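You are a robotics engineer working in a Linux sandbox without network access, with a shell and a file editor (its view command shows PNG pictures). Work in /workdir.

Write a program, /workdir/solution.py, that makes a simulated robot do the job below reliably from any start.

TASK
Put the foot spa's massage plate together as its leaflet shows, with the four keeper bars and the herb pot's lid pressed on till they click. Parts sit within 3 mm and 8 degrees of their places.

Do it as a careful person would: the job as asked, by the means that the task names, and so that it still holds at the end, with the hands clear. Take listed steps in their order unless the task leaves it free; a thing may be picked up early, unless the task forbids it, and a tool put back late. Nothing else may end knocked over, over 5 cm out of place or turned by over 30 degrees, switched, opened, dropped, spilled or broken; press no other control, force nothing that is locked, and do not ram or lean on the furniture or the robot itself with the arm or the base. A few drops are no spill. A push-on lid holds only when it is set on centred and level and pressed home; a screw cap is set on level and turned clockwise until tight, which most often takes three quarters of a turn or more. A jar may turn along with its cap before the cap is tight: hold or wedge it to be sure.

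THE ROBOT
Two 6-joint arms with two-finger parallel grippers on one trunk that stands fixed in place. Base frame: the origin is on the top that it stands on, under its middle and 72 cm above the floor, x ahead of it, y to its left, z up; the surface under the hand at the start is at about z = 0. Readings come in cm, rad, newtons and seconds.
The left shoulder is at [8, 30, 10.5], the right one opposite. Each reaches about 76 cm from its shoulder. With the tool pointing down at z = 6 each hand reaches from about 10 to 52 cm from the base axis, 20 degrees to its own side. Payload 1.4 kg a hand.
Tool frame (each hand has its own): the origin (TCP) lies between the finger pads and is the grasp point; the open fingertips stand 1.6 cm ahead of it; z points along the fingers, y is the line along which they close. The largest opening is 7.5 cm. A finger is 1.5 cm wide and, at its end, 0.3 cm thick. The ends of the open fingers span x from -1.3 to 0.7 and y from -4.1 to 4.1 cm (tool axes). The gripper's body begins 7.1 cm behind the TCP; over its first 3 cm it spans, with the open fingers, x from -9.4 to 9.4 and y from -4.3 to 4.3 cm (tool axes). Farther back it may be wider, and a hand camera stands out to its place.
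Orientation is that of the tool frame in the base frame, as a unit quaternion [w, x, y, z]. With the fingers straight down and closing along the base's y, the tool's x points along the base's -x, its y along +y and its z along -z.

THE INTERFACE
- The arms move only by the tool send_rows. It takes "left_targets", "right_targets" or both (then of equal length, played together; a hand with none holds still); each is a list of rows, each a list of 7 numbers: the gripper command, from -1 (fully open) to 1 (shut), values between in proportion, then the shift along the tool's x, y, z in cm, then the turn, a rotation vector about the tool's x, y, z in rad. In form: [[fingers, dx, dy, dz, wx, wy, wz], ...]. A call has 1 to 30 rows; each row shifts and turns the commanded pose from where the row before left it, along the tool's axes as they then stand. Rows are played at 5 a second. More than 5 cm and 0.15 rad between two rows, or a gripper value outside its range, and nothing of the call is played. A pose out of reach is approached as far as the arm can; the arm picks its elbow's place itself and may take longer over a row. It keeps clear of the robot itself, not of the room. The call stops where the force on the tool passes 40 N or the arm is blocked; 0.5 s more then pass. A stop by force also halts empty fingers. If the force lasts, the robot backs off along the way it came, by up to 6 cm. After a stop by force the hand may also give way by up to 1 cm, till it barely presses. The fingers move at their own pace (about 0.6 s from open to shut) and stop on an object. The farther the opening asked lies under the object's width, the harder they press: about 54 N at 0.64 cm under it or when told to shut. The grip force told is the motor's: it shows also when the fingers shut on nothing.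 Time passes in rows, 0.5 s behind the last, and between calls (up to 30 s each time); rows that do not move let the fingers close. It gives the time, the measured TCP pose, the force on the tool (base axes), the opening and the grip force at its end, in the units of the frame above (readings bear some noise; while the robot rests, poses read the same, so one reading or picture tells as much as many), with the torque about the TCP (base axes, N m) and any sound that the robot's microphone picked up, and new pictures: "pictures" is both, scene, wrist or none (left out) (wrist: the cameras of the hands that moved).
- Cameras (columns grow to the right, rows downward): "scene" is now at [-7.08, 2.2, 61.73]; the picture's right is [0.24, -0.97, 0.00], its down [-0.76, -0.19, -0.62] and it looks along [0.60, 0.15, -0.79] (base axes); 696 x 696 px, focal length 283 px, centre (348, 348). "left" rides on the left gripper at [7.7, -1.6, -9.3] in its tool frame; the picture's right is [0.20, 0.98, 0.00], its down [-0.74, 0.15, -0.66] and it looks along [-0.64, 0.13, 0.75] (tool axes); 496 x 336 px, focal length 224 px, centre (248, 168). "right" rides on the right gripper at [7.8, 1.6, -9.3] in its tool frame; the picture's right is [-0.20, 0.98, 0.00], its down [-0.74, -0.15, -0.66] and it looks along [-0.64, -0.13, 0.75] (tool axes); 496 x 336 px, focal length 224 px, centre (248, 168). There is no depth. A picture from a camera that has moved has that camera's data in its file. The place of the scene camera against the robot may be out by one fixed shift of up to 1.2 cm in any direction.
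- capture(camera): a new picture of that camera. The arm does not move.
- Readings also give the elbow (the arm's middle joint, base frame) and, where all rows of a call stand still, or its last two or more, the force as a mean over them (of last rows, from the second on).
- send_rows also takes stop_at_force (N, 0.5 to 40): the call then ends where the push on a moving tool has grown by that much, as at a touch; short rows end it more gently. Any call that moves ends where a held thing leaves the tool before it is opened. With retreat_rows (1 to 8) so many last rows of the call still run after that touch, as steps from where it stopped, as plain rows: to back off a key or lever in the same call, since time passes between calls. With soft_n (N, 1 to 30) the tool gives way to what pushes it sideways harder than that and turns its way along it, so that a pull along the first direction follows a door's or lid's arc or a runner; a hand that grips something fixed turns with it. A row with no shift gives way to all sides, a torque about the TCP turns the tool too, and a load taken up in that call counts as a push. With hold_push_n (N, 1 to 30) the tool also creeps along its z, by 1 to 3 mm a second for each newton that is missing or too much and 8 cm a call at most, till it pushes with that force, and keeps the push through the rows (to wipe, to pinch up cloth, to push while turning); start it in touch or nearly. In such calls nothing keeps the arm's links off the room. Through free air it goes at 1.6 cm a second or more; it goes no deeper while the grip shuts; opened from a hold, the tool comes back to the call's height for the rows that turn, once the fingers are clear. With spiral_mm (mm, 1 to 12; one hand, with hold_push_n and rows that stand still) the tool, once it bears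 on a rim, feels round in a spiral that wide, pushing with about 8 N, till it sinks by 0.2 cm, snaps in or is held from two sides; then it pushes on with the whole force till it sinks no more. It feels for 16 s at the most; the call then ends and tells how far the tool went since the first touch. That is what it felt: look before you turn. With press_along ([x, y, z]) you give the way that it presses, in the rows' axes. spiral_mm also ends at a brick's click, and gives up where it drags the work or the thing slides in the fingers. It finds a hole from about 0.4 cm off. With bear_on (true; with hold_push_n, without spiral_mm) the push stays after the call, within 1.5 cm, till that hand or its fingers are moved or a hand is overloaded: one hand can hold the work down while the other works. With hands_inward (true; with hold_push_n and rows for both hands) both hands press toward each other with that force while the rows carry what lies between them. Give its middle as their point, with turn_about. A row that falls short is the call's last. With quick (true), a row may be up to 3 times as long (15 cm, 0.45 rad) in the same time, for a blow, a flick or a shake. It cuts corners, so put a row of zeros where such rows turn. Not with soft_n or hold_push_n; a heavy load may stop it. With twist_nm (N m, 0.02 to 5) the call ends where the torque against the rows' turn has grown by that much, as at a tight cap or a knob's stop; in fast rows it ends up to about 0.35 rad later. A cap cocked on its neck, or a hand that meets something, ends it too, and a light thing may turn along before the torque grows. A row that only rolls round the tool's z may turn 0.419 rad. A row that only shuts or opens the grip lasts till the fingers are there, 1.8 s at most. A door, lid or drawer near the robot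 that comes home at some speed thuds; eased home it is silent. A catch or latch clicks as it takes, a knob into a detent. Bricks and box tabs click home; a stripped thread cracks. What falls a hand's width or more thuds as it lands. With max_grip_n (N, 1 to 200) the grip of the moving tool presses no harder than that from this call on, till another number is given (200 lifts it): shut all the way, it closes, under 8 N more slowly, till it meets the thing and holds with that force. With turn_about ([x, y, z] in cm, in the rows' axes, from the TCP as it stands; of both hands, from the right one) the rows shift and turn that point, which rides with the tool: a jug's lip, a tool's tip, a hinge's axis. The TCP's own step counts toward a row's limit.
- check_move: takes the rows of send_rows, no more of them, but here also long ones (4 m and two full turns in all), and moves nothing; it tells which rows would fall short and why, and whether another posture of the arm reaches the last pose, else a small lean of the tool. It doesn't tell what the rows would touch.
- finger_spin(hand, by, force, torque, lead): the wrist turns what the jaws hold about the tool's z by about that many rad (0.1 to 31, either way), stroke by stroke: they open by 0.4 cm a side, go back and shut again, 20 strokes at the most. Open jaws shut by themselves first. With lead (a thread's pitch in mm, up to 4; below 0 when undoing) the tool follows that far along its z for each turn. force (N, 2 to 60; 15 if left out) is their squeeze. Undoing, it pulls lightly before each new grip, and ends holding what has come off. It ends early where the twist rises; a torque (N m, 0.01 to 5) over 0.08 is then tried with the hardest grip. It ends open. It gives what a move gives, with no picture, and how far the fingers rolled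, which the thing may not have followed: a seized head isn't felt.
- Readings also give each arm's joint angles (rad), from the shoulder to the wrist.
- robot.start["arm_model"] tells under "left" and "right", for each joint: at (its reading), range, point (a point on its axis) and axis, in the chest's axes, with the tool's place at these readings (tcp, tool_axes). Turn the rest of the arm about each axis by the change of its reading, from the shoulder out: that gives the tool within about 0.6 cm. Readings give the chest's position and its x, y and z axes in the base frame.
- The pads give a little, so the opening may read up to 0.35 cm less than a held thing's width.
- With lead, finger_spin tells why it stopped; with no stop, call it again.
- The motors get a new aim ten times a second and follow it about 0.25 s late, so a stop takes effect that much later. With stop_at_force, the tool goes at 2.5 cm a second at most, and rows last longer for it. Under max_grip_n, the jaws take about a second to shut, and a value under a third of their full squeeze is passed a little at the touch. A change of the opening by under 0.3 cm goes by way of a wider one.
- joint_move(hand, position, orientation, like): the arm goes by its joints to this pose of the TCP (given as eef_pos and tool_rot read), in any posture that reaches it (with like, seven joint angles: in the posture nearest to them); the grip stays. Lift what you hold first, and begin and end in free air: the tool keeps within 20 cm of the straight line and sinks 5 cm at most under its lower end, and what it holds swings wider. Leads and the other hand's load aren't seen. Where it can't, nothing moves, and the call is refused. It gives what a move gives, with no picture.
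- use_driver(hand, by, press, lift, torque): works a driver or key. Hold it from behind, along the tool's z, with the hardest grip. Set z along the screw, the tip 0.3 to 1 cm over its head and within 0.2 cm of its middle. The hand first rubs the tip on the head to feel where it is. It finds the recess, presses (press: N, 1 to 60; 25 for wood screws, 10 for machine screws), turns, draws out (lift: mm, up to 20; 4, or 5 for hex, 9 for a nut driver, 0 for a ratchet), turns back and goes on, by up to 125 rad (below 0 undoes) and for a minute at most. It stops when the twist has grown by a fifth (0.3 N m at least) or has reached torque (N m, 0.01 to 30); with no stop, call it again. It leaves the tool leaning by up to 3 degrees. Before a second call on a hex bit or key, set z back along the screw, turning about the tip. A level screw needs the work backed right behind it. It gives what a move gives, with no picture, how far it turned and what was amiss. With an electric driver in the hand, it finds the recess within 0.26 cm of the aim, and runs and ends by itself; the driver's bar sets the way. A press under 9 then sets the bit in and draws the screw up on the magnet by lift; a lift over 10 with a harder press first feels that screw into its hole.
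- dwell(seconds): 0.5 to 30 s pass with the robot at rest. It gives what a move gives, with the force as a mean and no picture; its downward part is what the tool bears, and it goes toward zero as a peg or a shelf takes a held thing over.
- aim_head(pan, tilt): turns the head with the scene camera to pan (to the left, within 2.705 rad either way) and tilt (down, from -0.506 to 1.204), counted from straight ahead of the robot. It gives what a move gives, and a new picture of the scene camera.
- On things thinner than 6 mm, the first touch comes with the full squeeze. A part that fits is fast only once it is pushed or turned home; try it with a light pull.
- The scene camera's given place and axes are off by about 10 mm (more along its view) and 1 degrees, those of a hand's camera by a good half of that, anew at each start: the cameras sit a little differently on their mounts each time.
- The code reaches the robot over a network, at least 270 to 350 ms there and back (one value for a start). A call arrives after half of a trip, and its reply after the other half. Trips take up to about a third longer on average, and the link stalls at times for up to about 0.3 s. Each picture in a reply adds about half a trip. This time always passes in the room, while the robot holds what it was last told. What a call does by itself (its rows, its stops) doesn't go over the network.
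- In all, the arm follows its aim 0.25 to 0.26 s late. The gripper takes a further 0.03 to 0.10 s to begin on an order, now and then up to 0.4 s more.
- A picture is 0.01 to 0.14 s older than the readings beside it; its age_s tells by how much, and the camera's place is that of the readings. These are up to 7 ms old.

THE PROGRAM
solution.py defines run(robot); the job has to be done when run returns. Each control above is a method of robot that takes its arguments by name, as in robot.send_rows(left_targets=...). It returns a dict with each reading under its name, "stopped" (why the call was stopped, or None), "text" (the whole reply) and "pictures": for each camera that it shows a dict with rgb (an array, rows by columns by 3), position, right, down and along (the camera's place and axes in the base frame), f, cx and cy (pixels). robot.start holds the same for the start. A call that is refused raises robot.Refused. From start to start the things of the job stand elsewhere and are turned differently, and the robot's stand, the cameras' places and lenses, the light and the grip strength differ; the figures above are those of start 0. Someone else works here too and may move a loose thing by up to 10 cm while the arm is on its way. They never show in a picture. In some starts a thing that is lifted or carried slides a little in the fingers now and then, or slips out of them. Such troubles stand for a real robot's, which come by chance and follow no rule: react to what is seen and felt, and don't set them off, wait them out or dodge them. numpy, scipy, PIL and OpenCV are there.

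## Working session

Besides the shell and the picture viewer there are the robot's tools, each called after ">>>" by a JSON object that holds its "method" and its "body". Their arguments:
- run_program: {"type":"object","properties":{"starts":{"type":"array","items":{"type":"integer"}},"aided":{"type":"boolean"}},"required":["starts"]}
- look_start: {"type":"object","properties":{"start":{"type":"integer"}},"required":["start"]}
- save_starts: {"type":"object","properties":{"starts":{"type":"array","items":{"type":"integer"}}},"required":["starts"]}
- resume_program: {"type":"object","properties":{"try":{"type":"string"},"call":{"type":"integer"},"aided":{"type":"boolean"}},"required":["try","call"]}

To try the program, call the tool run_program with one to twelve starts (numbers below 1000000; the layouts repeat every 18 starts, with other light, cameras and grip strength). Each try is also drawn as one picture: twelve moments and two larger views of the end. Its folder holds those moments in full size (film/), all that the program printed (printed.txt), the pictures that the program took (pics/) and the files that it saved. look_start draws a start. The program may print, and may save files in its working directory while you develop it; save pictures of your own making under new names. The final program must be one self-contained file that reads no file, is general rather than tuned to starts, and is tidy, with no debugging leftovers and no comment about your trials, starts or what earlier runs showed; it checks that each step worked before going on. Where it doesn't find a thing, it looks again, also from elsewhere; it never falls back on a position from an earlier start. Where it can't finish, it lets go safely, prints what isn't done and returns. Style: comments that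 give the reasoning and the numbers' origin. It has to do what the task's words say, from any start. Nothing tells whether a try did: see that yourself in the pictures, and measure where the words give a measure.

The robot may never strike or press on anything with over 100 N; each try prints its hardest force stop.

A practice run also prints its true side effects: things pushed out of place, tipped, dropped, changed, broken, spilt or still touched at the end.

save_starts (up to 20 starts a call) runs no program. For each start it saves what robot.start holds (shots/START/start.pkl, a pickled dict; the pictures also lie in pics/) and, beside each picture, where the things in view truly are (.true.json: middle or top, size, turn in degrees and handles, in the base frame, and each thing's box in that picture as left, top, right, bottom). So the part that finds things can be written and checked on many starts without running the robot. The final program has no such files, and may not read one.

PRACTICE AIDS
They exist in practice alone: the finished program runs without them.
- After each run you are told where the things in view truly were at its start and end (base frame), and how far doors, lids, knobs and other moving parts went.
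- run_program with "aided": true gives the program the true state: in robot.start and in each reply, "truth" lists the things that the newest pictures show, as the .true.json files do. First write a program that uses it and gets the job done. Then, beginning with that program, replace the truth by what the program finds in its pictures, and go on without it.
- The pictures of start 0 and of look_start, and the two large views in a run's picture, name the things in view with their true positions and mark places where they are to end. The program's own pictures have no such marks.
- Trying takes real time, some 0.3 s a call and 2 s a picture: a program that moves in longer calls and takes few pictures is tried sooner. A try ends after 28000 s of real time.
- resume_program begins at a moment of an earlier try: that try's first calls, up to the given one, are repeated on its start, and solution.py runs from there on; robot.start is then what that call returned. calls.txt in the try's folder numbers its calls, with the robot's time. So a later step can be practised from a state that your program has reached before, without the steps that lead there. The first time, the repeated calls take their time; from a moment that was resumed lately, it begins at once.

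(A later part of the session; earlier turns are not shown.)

```bash
cd /workdir; cat cal_run.py; cat dv.py vw.py views.py; cat cal_parts.py
```

```text
import sys,os; sys.path.insert(0,'/workdir'); sys.path.insert(0,'/workdir/src')
from dv import *; from d_chain import *; from kin import q2R
import cal_plate as cp
class A2:
    def __init__(s,robot,h,log):
        s.robot=robot;s.h=h;s.C=Chain(robot.start,h);s.log=log;s.read(robot.start);s.aim=s.T;s.g=-1.0
        s.X=inv(s.T)@View(robot.start['pictures'][h]).told
    def read(s,r): s.r=r;s.T=pose(r[s.h+'_eef_pos'],q2R(r[s.h+'_tool_rot']));s.q=s.C.inverse(s.T)
    def play(s,Ts,pic='none',tag='',**kw):
        rows=[]
        for N in Ts:
            D=inv(s.aim)@N;rows.append([float(s.g),*map(float,D[:3,3]),*map(float,rotvec(D[:3,:3]))]);s.aim=N
        while rows:
            r=s.robot.send_rows(**{s.h+'_targets':rows[:30]},pictures=pic if len(rows)<=30 else 'none',**kw);rows=rows[30:];s.read(r)
            short=[k for k in r if 'reach' in k or 'short' in k]
            r['hand']=s.h;r['tag']=tag;r['aim']=s.aim;s.log.append(r)
            if r['stopped'] or short: print(len(s.log)-1,tag,r['stopped'],[r[k] for k in short]);s.aim=s.T;return False
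        return True
    def path(s,q1,q0=None):
        q0=s.C.inverse(s.aim) if q0 is None else q0
        for n in range(2,200):
            Ts=s.C.forward(q0+np.linspace(0,1,n+1)[:,None]*(q1-q0));D=inv(Ts[:-1])@Ts[1:]
            if norm(D[:,:3,3],axis=1).max()<3.5 and norm(rotvec(D[:,:3,:3]),axis=1).max()<.14: return list(Ts[1:])
    def joint(s,T,still=2,**kw):
        q=s.C.inverse(T)
        if s.C.slack(q)<.01: print('unreachable',T[:3,3]);return False
        P=s.path(q);return s.play(P+P[-1:]*still,**kw)
    def rad(s,p,yaw,pitch,side=0):
        b=np.arctan2(*(np.array(p)-s.C.base[:3,3])[1::-1])
        return pose(p,rot(EZ*b)@rot(-EY*pitch*DEG)@rot(EX*side*DEG)@rot(EZ*(yaw*DEG-b))@DOWN)
def run(robot):
    log=[];tr={};rng=np.random.default_rng(int(os.getcwd().split('start')[-1]))
    for t in robot.start['truth']: tr.setdefault(t['name'],[]).append(np.array(t['centre']))
    rl=np.array(sum([v for k,v in tr.items() if 'roller' in k],[]));P=pose((rl[:,0].mean()-.1,rl[:,1].mean(),.9));S=cp.plate(cp.G)
    arms=[A2(robot,h,log) for h in ('left','right')];sg={'left':1,'right':-1}
    for a in arms: a.joint(a.rad((16,sg[a.h]*54,14),sg[a.h]*65,5))
    r=robot.aim_head(pan=0.0,tilt=1.0);r['hand']='scene';r['tag']='scene';log.append(r)
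    for a in arms:
        m=sg[a.h];v=View(robot.start['pictures'][a.h]);cands=[]
        while len(cands)<26:
            p=np.array([rng.uniform(14,50),m*rng.uniform(-14,42),rng.uniform(9.5,15)])
            T=a.rad(p,rng.uniform(-130,130),rng.uniform(-15,40),rng.uniform(-20,20));q=a.C.inverse(T)
            if a.C.slack(q)<.08 or norm(p[:2]-a.C.base[:2,3])<21 or (T@a.X)[2,3]<12.5 or (T@a.X)[0,3]>56: continue
            X=apply(inv(T@a.X)@P,S.edges[:,:3]);ok=v.inside(X)
            if (ok&(v.pixels(X)[:,1]<170)).sum()>(330 if len(cands)>12 else 520): cands.append((q,T))
        a.joint(a.rad((36,m*25,14),0,10))
        while cands:
            k=np.argmin([norm((c[0]-a.q)*[2,1,1,1,1,1]) for c in cands]);q,T=cands.pop(k)
            if min(t[2,3] for t in a.path(q))<8.8: continue
            a.joint(T,pic='wrist',tag='plate')
        a.joint(a.rad((36,m*22,13),-m*60,10))
        for c in sorted(rl[m*(rl[:,1]-P[1,3])>0],key=lambda c:c[0]):
            for yaw,dz,dx in ((0,5.5,-3),(-m*45,5,-1),(-m*90,4,0)): a.joint(a.rad(c+[dx,0,dz],yaw,15),pic='wrist',tag='roller')
            R=rot(EY*-12*DEG)@rot(EX*-m*8*DEG)@rot(EZ*-m*90*DEG)@DOWN;at=lambda z:pose(c+[0,m*.4,z],R)
            a.g=0.0-.35;a.joint(at(4));a.joint(at(2));a.joint(at(.6),pic='wrist',tag='pre');a.g=1;a.play([a.aim]*5,pic='wrist',tag='grip',max_grip_n=25);print(a.r[a.h+'_gripper_width'],end=' ')
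            a.joint(at(2));a.joint(at(5),pic='wrist',tag='held');T=a.aim
            a.joint(shifted(at(5),[0,-m*3,1]));a.joint(a.rad([c[0],P[1,3]+m*8,7.5],-m*90,20),pic='wrist',tag='held');a.joint(shifted(at(5),[0,-m*3,1]));a.joint(T)
            a.joint(at(2));a.joint(at(.7));a.g=-.35;a.play([a.aim]*3);a.joint(at(2));a.joint(at(5));a.g=-1
        a.joint(a.rad((36,m*25,14),0,10));a.joint(a.rad((16,m*54,14),m*65,5))
    pickle.dump(log,open('log.pkl','wb'));pickle.dump(robot.start,open('start.pkl','wb'))
import os; os.environ["OMP_NUM_THREADS"]="1"; os.environ["OPENBLAS_NUM_THREADS"]="1"
import sys; sys.path.insert(0,'/workdir/src'); sys.path.insert(0,'/workdir')
from b_fit import *
from vw import *
np.set_printoptions(suppress=True,linewidth=200,precision=3)
def overlay(view,items,s=2,flip=True,gamma=1.0,base=None):
    im=up((255*(view.rgb/255)**gamma).astype(np.uint8),s) if base is None else base
    for shape,T in items:
        M=inv(view.T)@T
        pts,found,n,w,c=matches(view,shape,M,2)
        if not len(pts): continue
        e,_=misfit(view,M,pts,found,n)
        for p,ee,ww in zip(view.pixels(apply(M,pts)),e,w):
            col=(0,255,0) if abs(ee)<0.5 and ww>0.3 else (0,120,255) if abs(ee)<1 and ww>0.3 else (255,0,0)
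            cv2.circle(im,tuple((((p+.5)*s-.5)*16).astype(int)),int(12*max(1,s/3)),col,-1,cv2.LINE_AA,4)
    return im[::-1,::-1] if flip else im
import pickle,sys,numpy as np,cv2
def load(run): return pickle.load(open(f'/workdir/runs/{run}/log.pkl','rb'))
def pic(r):
    ps=r['pictures']; return ps[r['hand']] if r.get('hand') in ps else list(ps.values())[0]
def mont(ims,cols,name,labels=None):
    h=max(i.shape[0] for i in ims);w=max(i.shape[1] for i in ims)
    rows=(len(ims)+cols-1)//cols;M=np.zeros((rows*h,cols*w,3),np.uint8)
    for k,i in enumerate(ims):
        i=np.ascontiguousarray(i).copy()
        if labels: cv2.putText(i,str(labels[k]),(4,16),0,0.55,(255,255,0),2)
        M[k//cols*h:k//cols*h+i.shape[0],k%cols*w:k%cols*w+i.shape[1]]=i
    cv2.imwrite('/workdir/v/'+name+'.png',M[:,:,::-1])
def up(i,s): return cv2.resize(i,None,fx=s,fy=s,interpolation=cv2.INTER_CUBIC)
if __name__=='__main__':
    log=load(sys.argv[1]);s=float(sys.argv[2]);cols=int(sys.argv[3]);idx=[int(a) for a in sys.argv[5:]]
    mont([up(pic(log[i])['rgb'][::-1,::-1],s) for i in idx],cols,sys.argv[4],idx)
from dv import *; from e_body import *; from kin import q2R
def setup(run):
    """true views for all wrist pictures of a 009 run"""
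    log=load(run);st=pickle.load(open(f'runs/{run}/start.pkl','rb'));F=pickle.load(open(f'runs/{run}/fix.pkl','rb'));out={}
    P=pose((40.3 if run.endswith('12') else 45.3,-4,.9))
    for h in F:
        B=Body(st,h);X,D=F[h];pe=[]
        for i,q,T,f,tag in D:
            pe.append(norm(twist_between(B.true_pose(q),T)[:3]));B.learn(q,T,min(1,f.count/400))
        fx={d[0]:d[2] for d in D if d[3].count>250}
        if __name__=='__main__': print(h,np.round(pe,2))
        for i,r in enumerate(log):
            if r.get('pictures') and r['hand']==h:
                q=B.inverse(pose(r[h+'_eef_pos'],q2R(r[h+'_tool_rot'])));T=fx.get(i,B.true_pose(q))
                v=View(pic(r),T@X,[(hand_shape(round(r[h+'_gripper_width'],1)),inv(X),.15)]);v.tool=T;v.r=r;v.X=X;v.P=P;out[i]=v
    return out
def rect(v,o,a,b,na,nb,s=50):
    u,w=np.meshgrid(np.arange(-na*s,na*s)/s,np.arange(-nb*s,nb*s)/s);X=o+u[...,None]*a+w[...,None]*b
    im=np.clip(sample(v.rgb,v.pixels(apply(inv(v.T),X))),0,255);im=(255*(im/255)**.7).astype(np.uint8)
    for k in range(-int(na),int(na)+1):
        for j in range(-int(nb),int(nb)+1): cv2.circle(im,(int((k+na)*s),int((j+nb)*s)),2,(255,255,0),-1)
    return im
if __name__=='__main__':
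    ims=[]
    for run in ('009_start21','009_start12'):
        V=setup(run);idx=[i for i in V if V[i].r['tag']=='roller']
        for k,x,y in ((0,-5.9,22.5),(3,.1,22.5),(6,6.1,22.5),(9,-5.9,-22.5),(12,.1,-22.5),(15,6.1,-22.5))[:3 if run.endswith('21') else 6]:
            v=V[idx[k]];c=v.P[:3,3]+[x,y,1.7];d=unit((c-v.T[:3,3])*[1,0,1]);ims.append(rect(v,c,-EY,-np.cross(d,EY),5,2.5,60))
    mont(ims,3,'a')
def setup5():
    log=load('005_start3');st=pickle.load(open(f'runs/009_start3/start.pkl','rb'));F=pickle.load(open(f'runs/009_start3/fix.pkl','rb'));out={};P=pose((45.3,-4,.9))
    for h in F:
        B=Body(st,h);X,D=F[h]
        for i,q,T,f,tag in D: B.learn(q,T,min(1,f.count/400))
        for i,r in enumerate(log):
            if r.get('pictures') and r['hand']==h and h+'_eef_pos' in r:
                T=B.true_pose(B.inverse(pose(r[h+'_eef_pos'],q2R(r[h+'_tool_rot']))))
                v=View(pic(r),T@X,[(hand_shape(round(r[h+'_gripper_width'],1)),inv(X),.15)]);v.tool=T;v.r=r;v.X=X;v.P=P;out[i]=v
    return out
from ba import *; from c_shapes import *
from types import SimpleNamespace as NS
VV=pickle.load(open('views.pkl','rb'));logs={r:load(r if r!='5' else '005_start3') for r in VV}
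def getview(r,i):
    T,X,tool,P=VV[r][i];rr=logs[r][i];v=View(pic(rr),T,[(hand_shape(round(rr[rr['hand']+'_gripper_width'],1)),inv(X),.15)]);v.tool=tool;v.X=X;v.P=P;v.r=rr;return v
def namer(s,names):
    def N(n):
        if names is not None:
            while len(names)<s.curves: names.append(n)
    return N
def pot(g,names=None):
    g=NS(**g);s=Shape();N=namer(s,names)
    s.circle((0,0,g.zt),g.ro,1);N('top');s.circle((0,0,g.zi),g.ri,-1);N('inner');s.circle((0,0,g.zf),g.rf);N('fill');s.circle((0,0,g.zb),g.rb);N('bottom');s.cone((0,0),(-1.1,g.rs),(1.2,g.rs),count=8);N('side')
    s.drum((0,0),(g.zb-.05,g.rb),(g.zf,g.rb))
    for a in np.arange(12)*np.pi/6: s.solid([(r*np.cos(a+b),r*np.sin(a+b),z) for r in (1.6,1.88) for b in (0,np.pi/6) for z in (0,g.zt-.02)])
    return s
def pum(g,names=None):
    g=NS(**g);s=Shape();N=namer(s,names)
    s.circle((0,0,g.zb),g.rb,count=60);N('bottom');s.circle((0,0,g.zm),g.rm,count=60);N('mid');s.cone((0,0),(-1.6,g.rs),(-.4,g.rs),count=6);N('side');s.cone((0,0),(0,g.r1),(1,g.r1),count=3);N('stone')
    s.cone((0,0),(1.1,g.r2),(1.65,g.r3),count=2);N('bevel');s.circle((0,0,g.zt),g.rt,count=24);N('top')
    s.drum((0,0),(g.zb,g.rb),(g.zm-.1,g.rb));s.drum((0,0),(g.zm,1.9),(1.1,1.9),(g.zt,g.rt));return s
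def lid(g,names=None):
    g=NS(**g);s=Shape();N=namer(s,names)
    s.circle((0,0,g.zt),g.rt);N('top');s.circle((0,0,g.zm),g.rm);N('mid');s.circle((0,0,g.zb),g.rb);N('bottom');s.cone((0,0),(-.1,g.rs),(.55,g.rs),count=3);N('side')
    s.drum((0,0),(g.zb,g.rb),(g.zm,g.rm),(g.zt,g.rt))
    s.spots=np.array([(r*np.cos(a),r*np.sin(a),g.zd,.14) for r,n,p in ((g.r1,6,0),(g.r2,12,g.ph)) for a in p+np.arange(n)*2*np.pi/n]);return s
def bar(g,names=None):
    g=NS(**g);s=Shape();N=namer(s,names)
    for z,nm in ((g.zt,'t'),(g.zb,'b')):
        for k in (-1,1): s.line((-7.1,k*g.w,z),(7.1,k*g.w,z),count=28)
        N('long'+nm)
        for k in (-1,1): s.line((k*g.L,-.3,z),(k*g.L,.3,z),count=3)
        N('end'+nm)
    s.solid([(a*x,b*y,z) for a in (-1,1) for b in (-1,1) for x,y in ((g.L,.3),(g.L-.3,g.w)) for z in (g.zb,g.zt)])
    s.spots=np.array([(k*g.xh,0,g.zh,.28) for k in (-1,1)]);return s
def roller(g,names=None):
    g=NS(**g);s=Shape();N=namer(s,names)
    for k in (-1,1):
        s.cone((0,0),*sorted([(k*3.0,g.rp),(k*3.75,g.rp)]),count=4);N('pin');s.circle((0,0,k*g.zp),g.re,count=12);N('pinend');s.circle((0,0,k*g.zr),g.rr,count=12);N('root')
        s.circle((0,0,k*g.ze),g.r,count=36);N('end')
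    if 'rc' in vars(g):
        for k in range(-2,3): s.circle((0,0,k*g.pitch),g.rc,count=24);s.drum((0,0),(k*g.pitch-.47,1.2),(k*g.pitch,g.rc),(k*g.pitch+.47,1.2))
        N('crest')
        for k in (-1,1): s.drum((0,0),(k*(g.ze-.47),1.2),(k*g.ze,g.r))
    else: s.cone((0,0),(-2.5,g.rs),(2.5,g.rs),count=16);N('side');s.drum((0,0),(-g.ze,g.r),(-2.6,g.rs),(2.6,g.rs),(g.ze,g.r))
    s.drum((0,0),(-g.zp,g.re),(g.zp,g.re));return s
def gather(poses,shape,maxd=24,yaws=(0,),ok=lambda r,i:True,n=40,sig=(.12,.4)):
    items=[]
    for r in VV:
        for i,(T,X,tool,P) in VV[r].items():
            for Q in poses(r):
                M=inv(T)@Q
                if ok(r,i) and 5<M[2,3]<maxd and abs(M[0,3])<M[2,3]*.95 and -.6*M[2,3]<M[1,3]<.45*M[2,3]: items.append((M[2,3],r,i,Q))
    out=[]
    for _,r,i,Q in sorted(items,key=lambda a:a[0]):
        v=getview(r,i);info=spread(sig[0],[sig[1],sig[1],sig[1] if len(yaws)==1 else 40],Q[:3,:3])
        fs=[refine(v,shape,Q@yawed((0,0,0),y*DEG),Q,info,(4,3,2)) for y in yaws];f=max(fs,key=lambda f:f.share)
        if f.count<30 or f.share<.35: continue
        B=np.kron(np.eye(2),inv(v.T)[:3,:3]);out.append(dict(view=v,M=inv(v.T)@f.T,M0=inv(v.T)@Q,info=B@info@B.T*.1,cam=0,key=(r,i)))
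        if len(out)>=n: break
    return out
def go(name,make,G,free,poses,**kw):
    items=gather(poses,make(G),**kw);names=[];make(G,names);print('==',name,len(items))
    G=ba(make,G,free,items,3,verbose=False,prior=.1);G=ba(make,G,free,items,2,iters=3,names=names,prior=.1);ims=[]
    for I in items[:12:3]:
        v=I['view'];im=overlay(v,[(make(G),v.T@I['M'])],4,flip=False,gamma=.7);u,w=(v.pixels(I['M'][:3,3])*4).astype(int);im=np.pad(im,((250,250),(250,250),(0,0)));ims.append(im[w+30:w+470,u+30:u+470][::-1,::-1])
    return ims
if __name__=='__main__':
    k12=lambda r:r.endswith('12');ims=[]
    if sys.argv[1]=='a':
        G=dict(zt=1.4,ro=1.9,zi=1.3,ri=1.5,zf=.4,rf=1.48,zb=-1.27,rb=1.9,rs=1.9)
        ims+=go('pot',pot,G,list(G),lambda r:[pose((19.2,4.2,2.3) if k12(r) else (32,-23,2.3))])
        G=dict(zb=-1.68,rb=2.0,zm=-.3,rm=1.95,rs=2.0,r1=1.95,r2=1.93,r3=1.6,zt=1.7,rt=1.55)
        ims+=go('pum',pum,G,list(G),lambda r:[] if k12(r) else [pose((31.2,10.9,2.6))],ok=lambda r,i:r!='5' or i<12)
        G=dict(zt=.8,rt=1.83,zm=.62,rm=2.0,zb=-.2,rb=2.0,rs=2.0,zd=.8,r1=.62,r2=1.3,ph=.1)
        ims+=go('lid',lid,G,list(G),lambda r:[pose((28.8,-24,1.7) if k12(r) else (12.1,-10.4,.8))],ok=lambda r,i:r!='5' or i<39,yaws=range(0,60,8))
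        G=dict(zt=.55,zb=-.55,w=.6,L=7.5,xh=2.5,zh=.55)
        ims+=go('bar',bar,G,list(G),lambda r:[yawed(p,(y+90)*DEG) for p,y in ([((11.4,-8.3,.55),-152),((26.5,15.5,1.45),-2),((10.6,15.6,.55),-164)] if k12(r) else [((23.4,-.7,1.45),55),((11.1,5.2,.55),-172),((25.5,15.5,1.45),2)])],ok=lambda r,i:r!='5' or i<24)
    else:
        base=dict(rp=.3,zp=3.9,re=.28,zr=2.85,rr=.3,ze=2.85)
        for name,G,at in (('brown',dict(base,r=1.47,rc=1.48,pitch=.96),((6.1,22.5),(-5.9,-22.5))),('orange',dict(base,r=1.2,rs=1.26),((-5.9,22.5),(6.1,-22.5))),('teal',dict(base,r=1.3,rs=1.45),((.1,22.5),(.1,-22.5)))):
            ims+=go(name,roller,G,list(G),lambda r:[pose(np.array([40.3 if k12(r) else 45.3,-4,2.6])+[x,y,0],rot(EX*np.pi/2)) for x,y in at],ok=lambda r,i:r!='5' and logs[r][i]['tag'] in('roller','plate','pre'),n=50)
    mont(ims,4,sys.argv[1])
```

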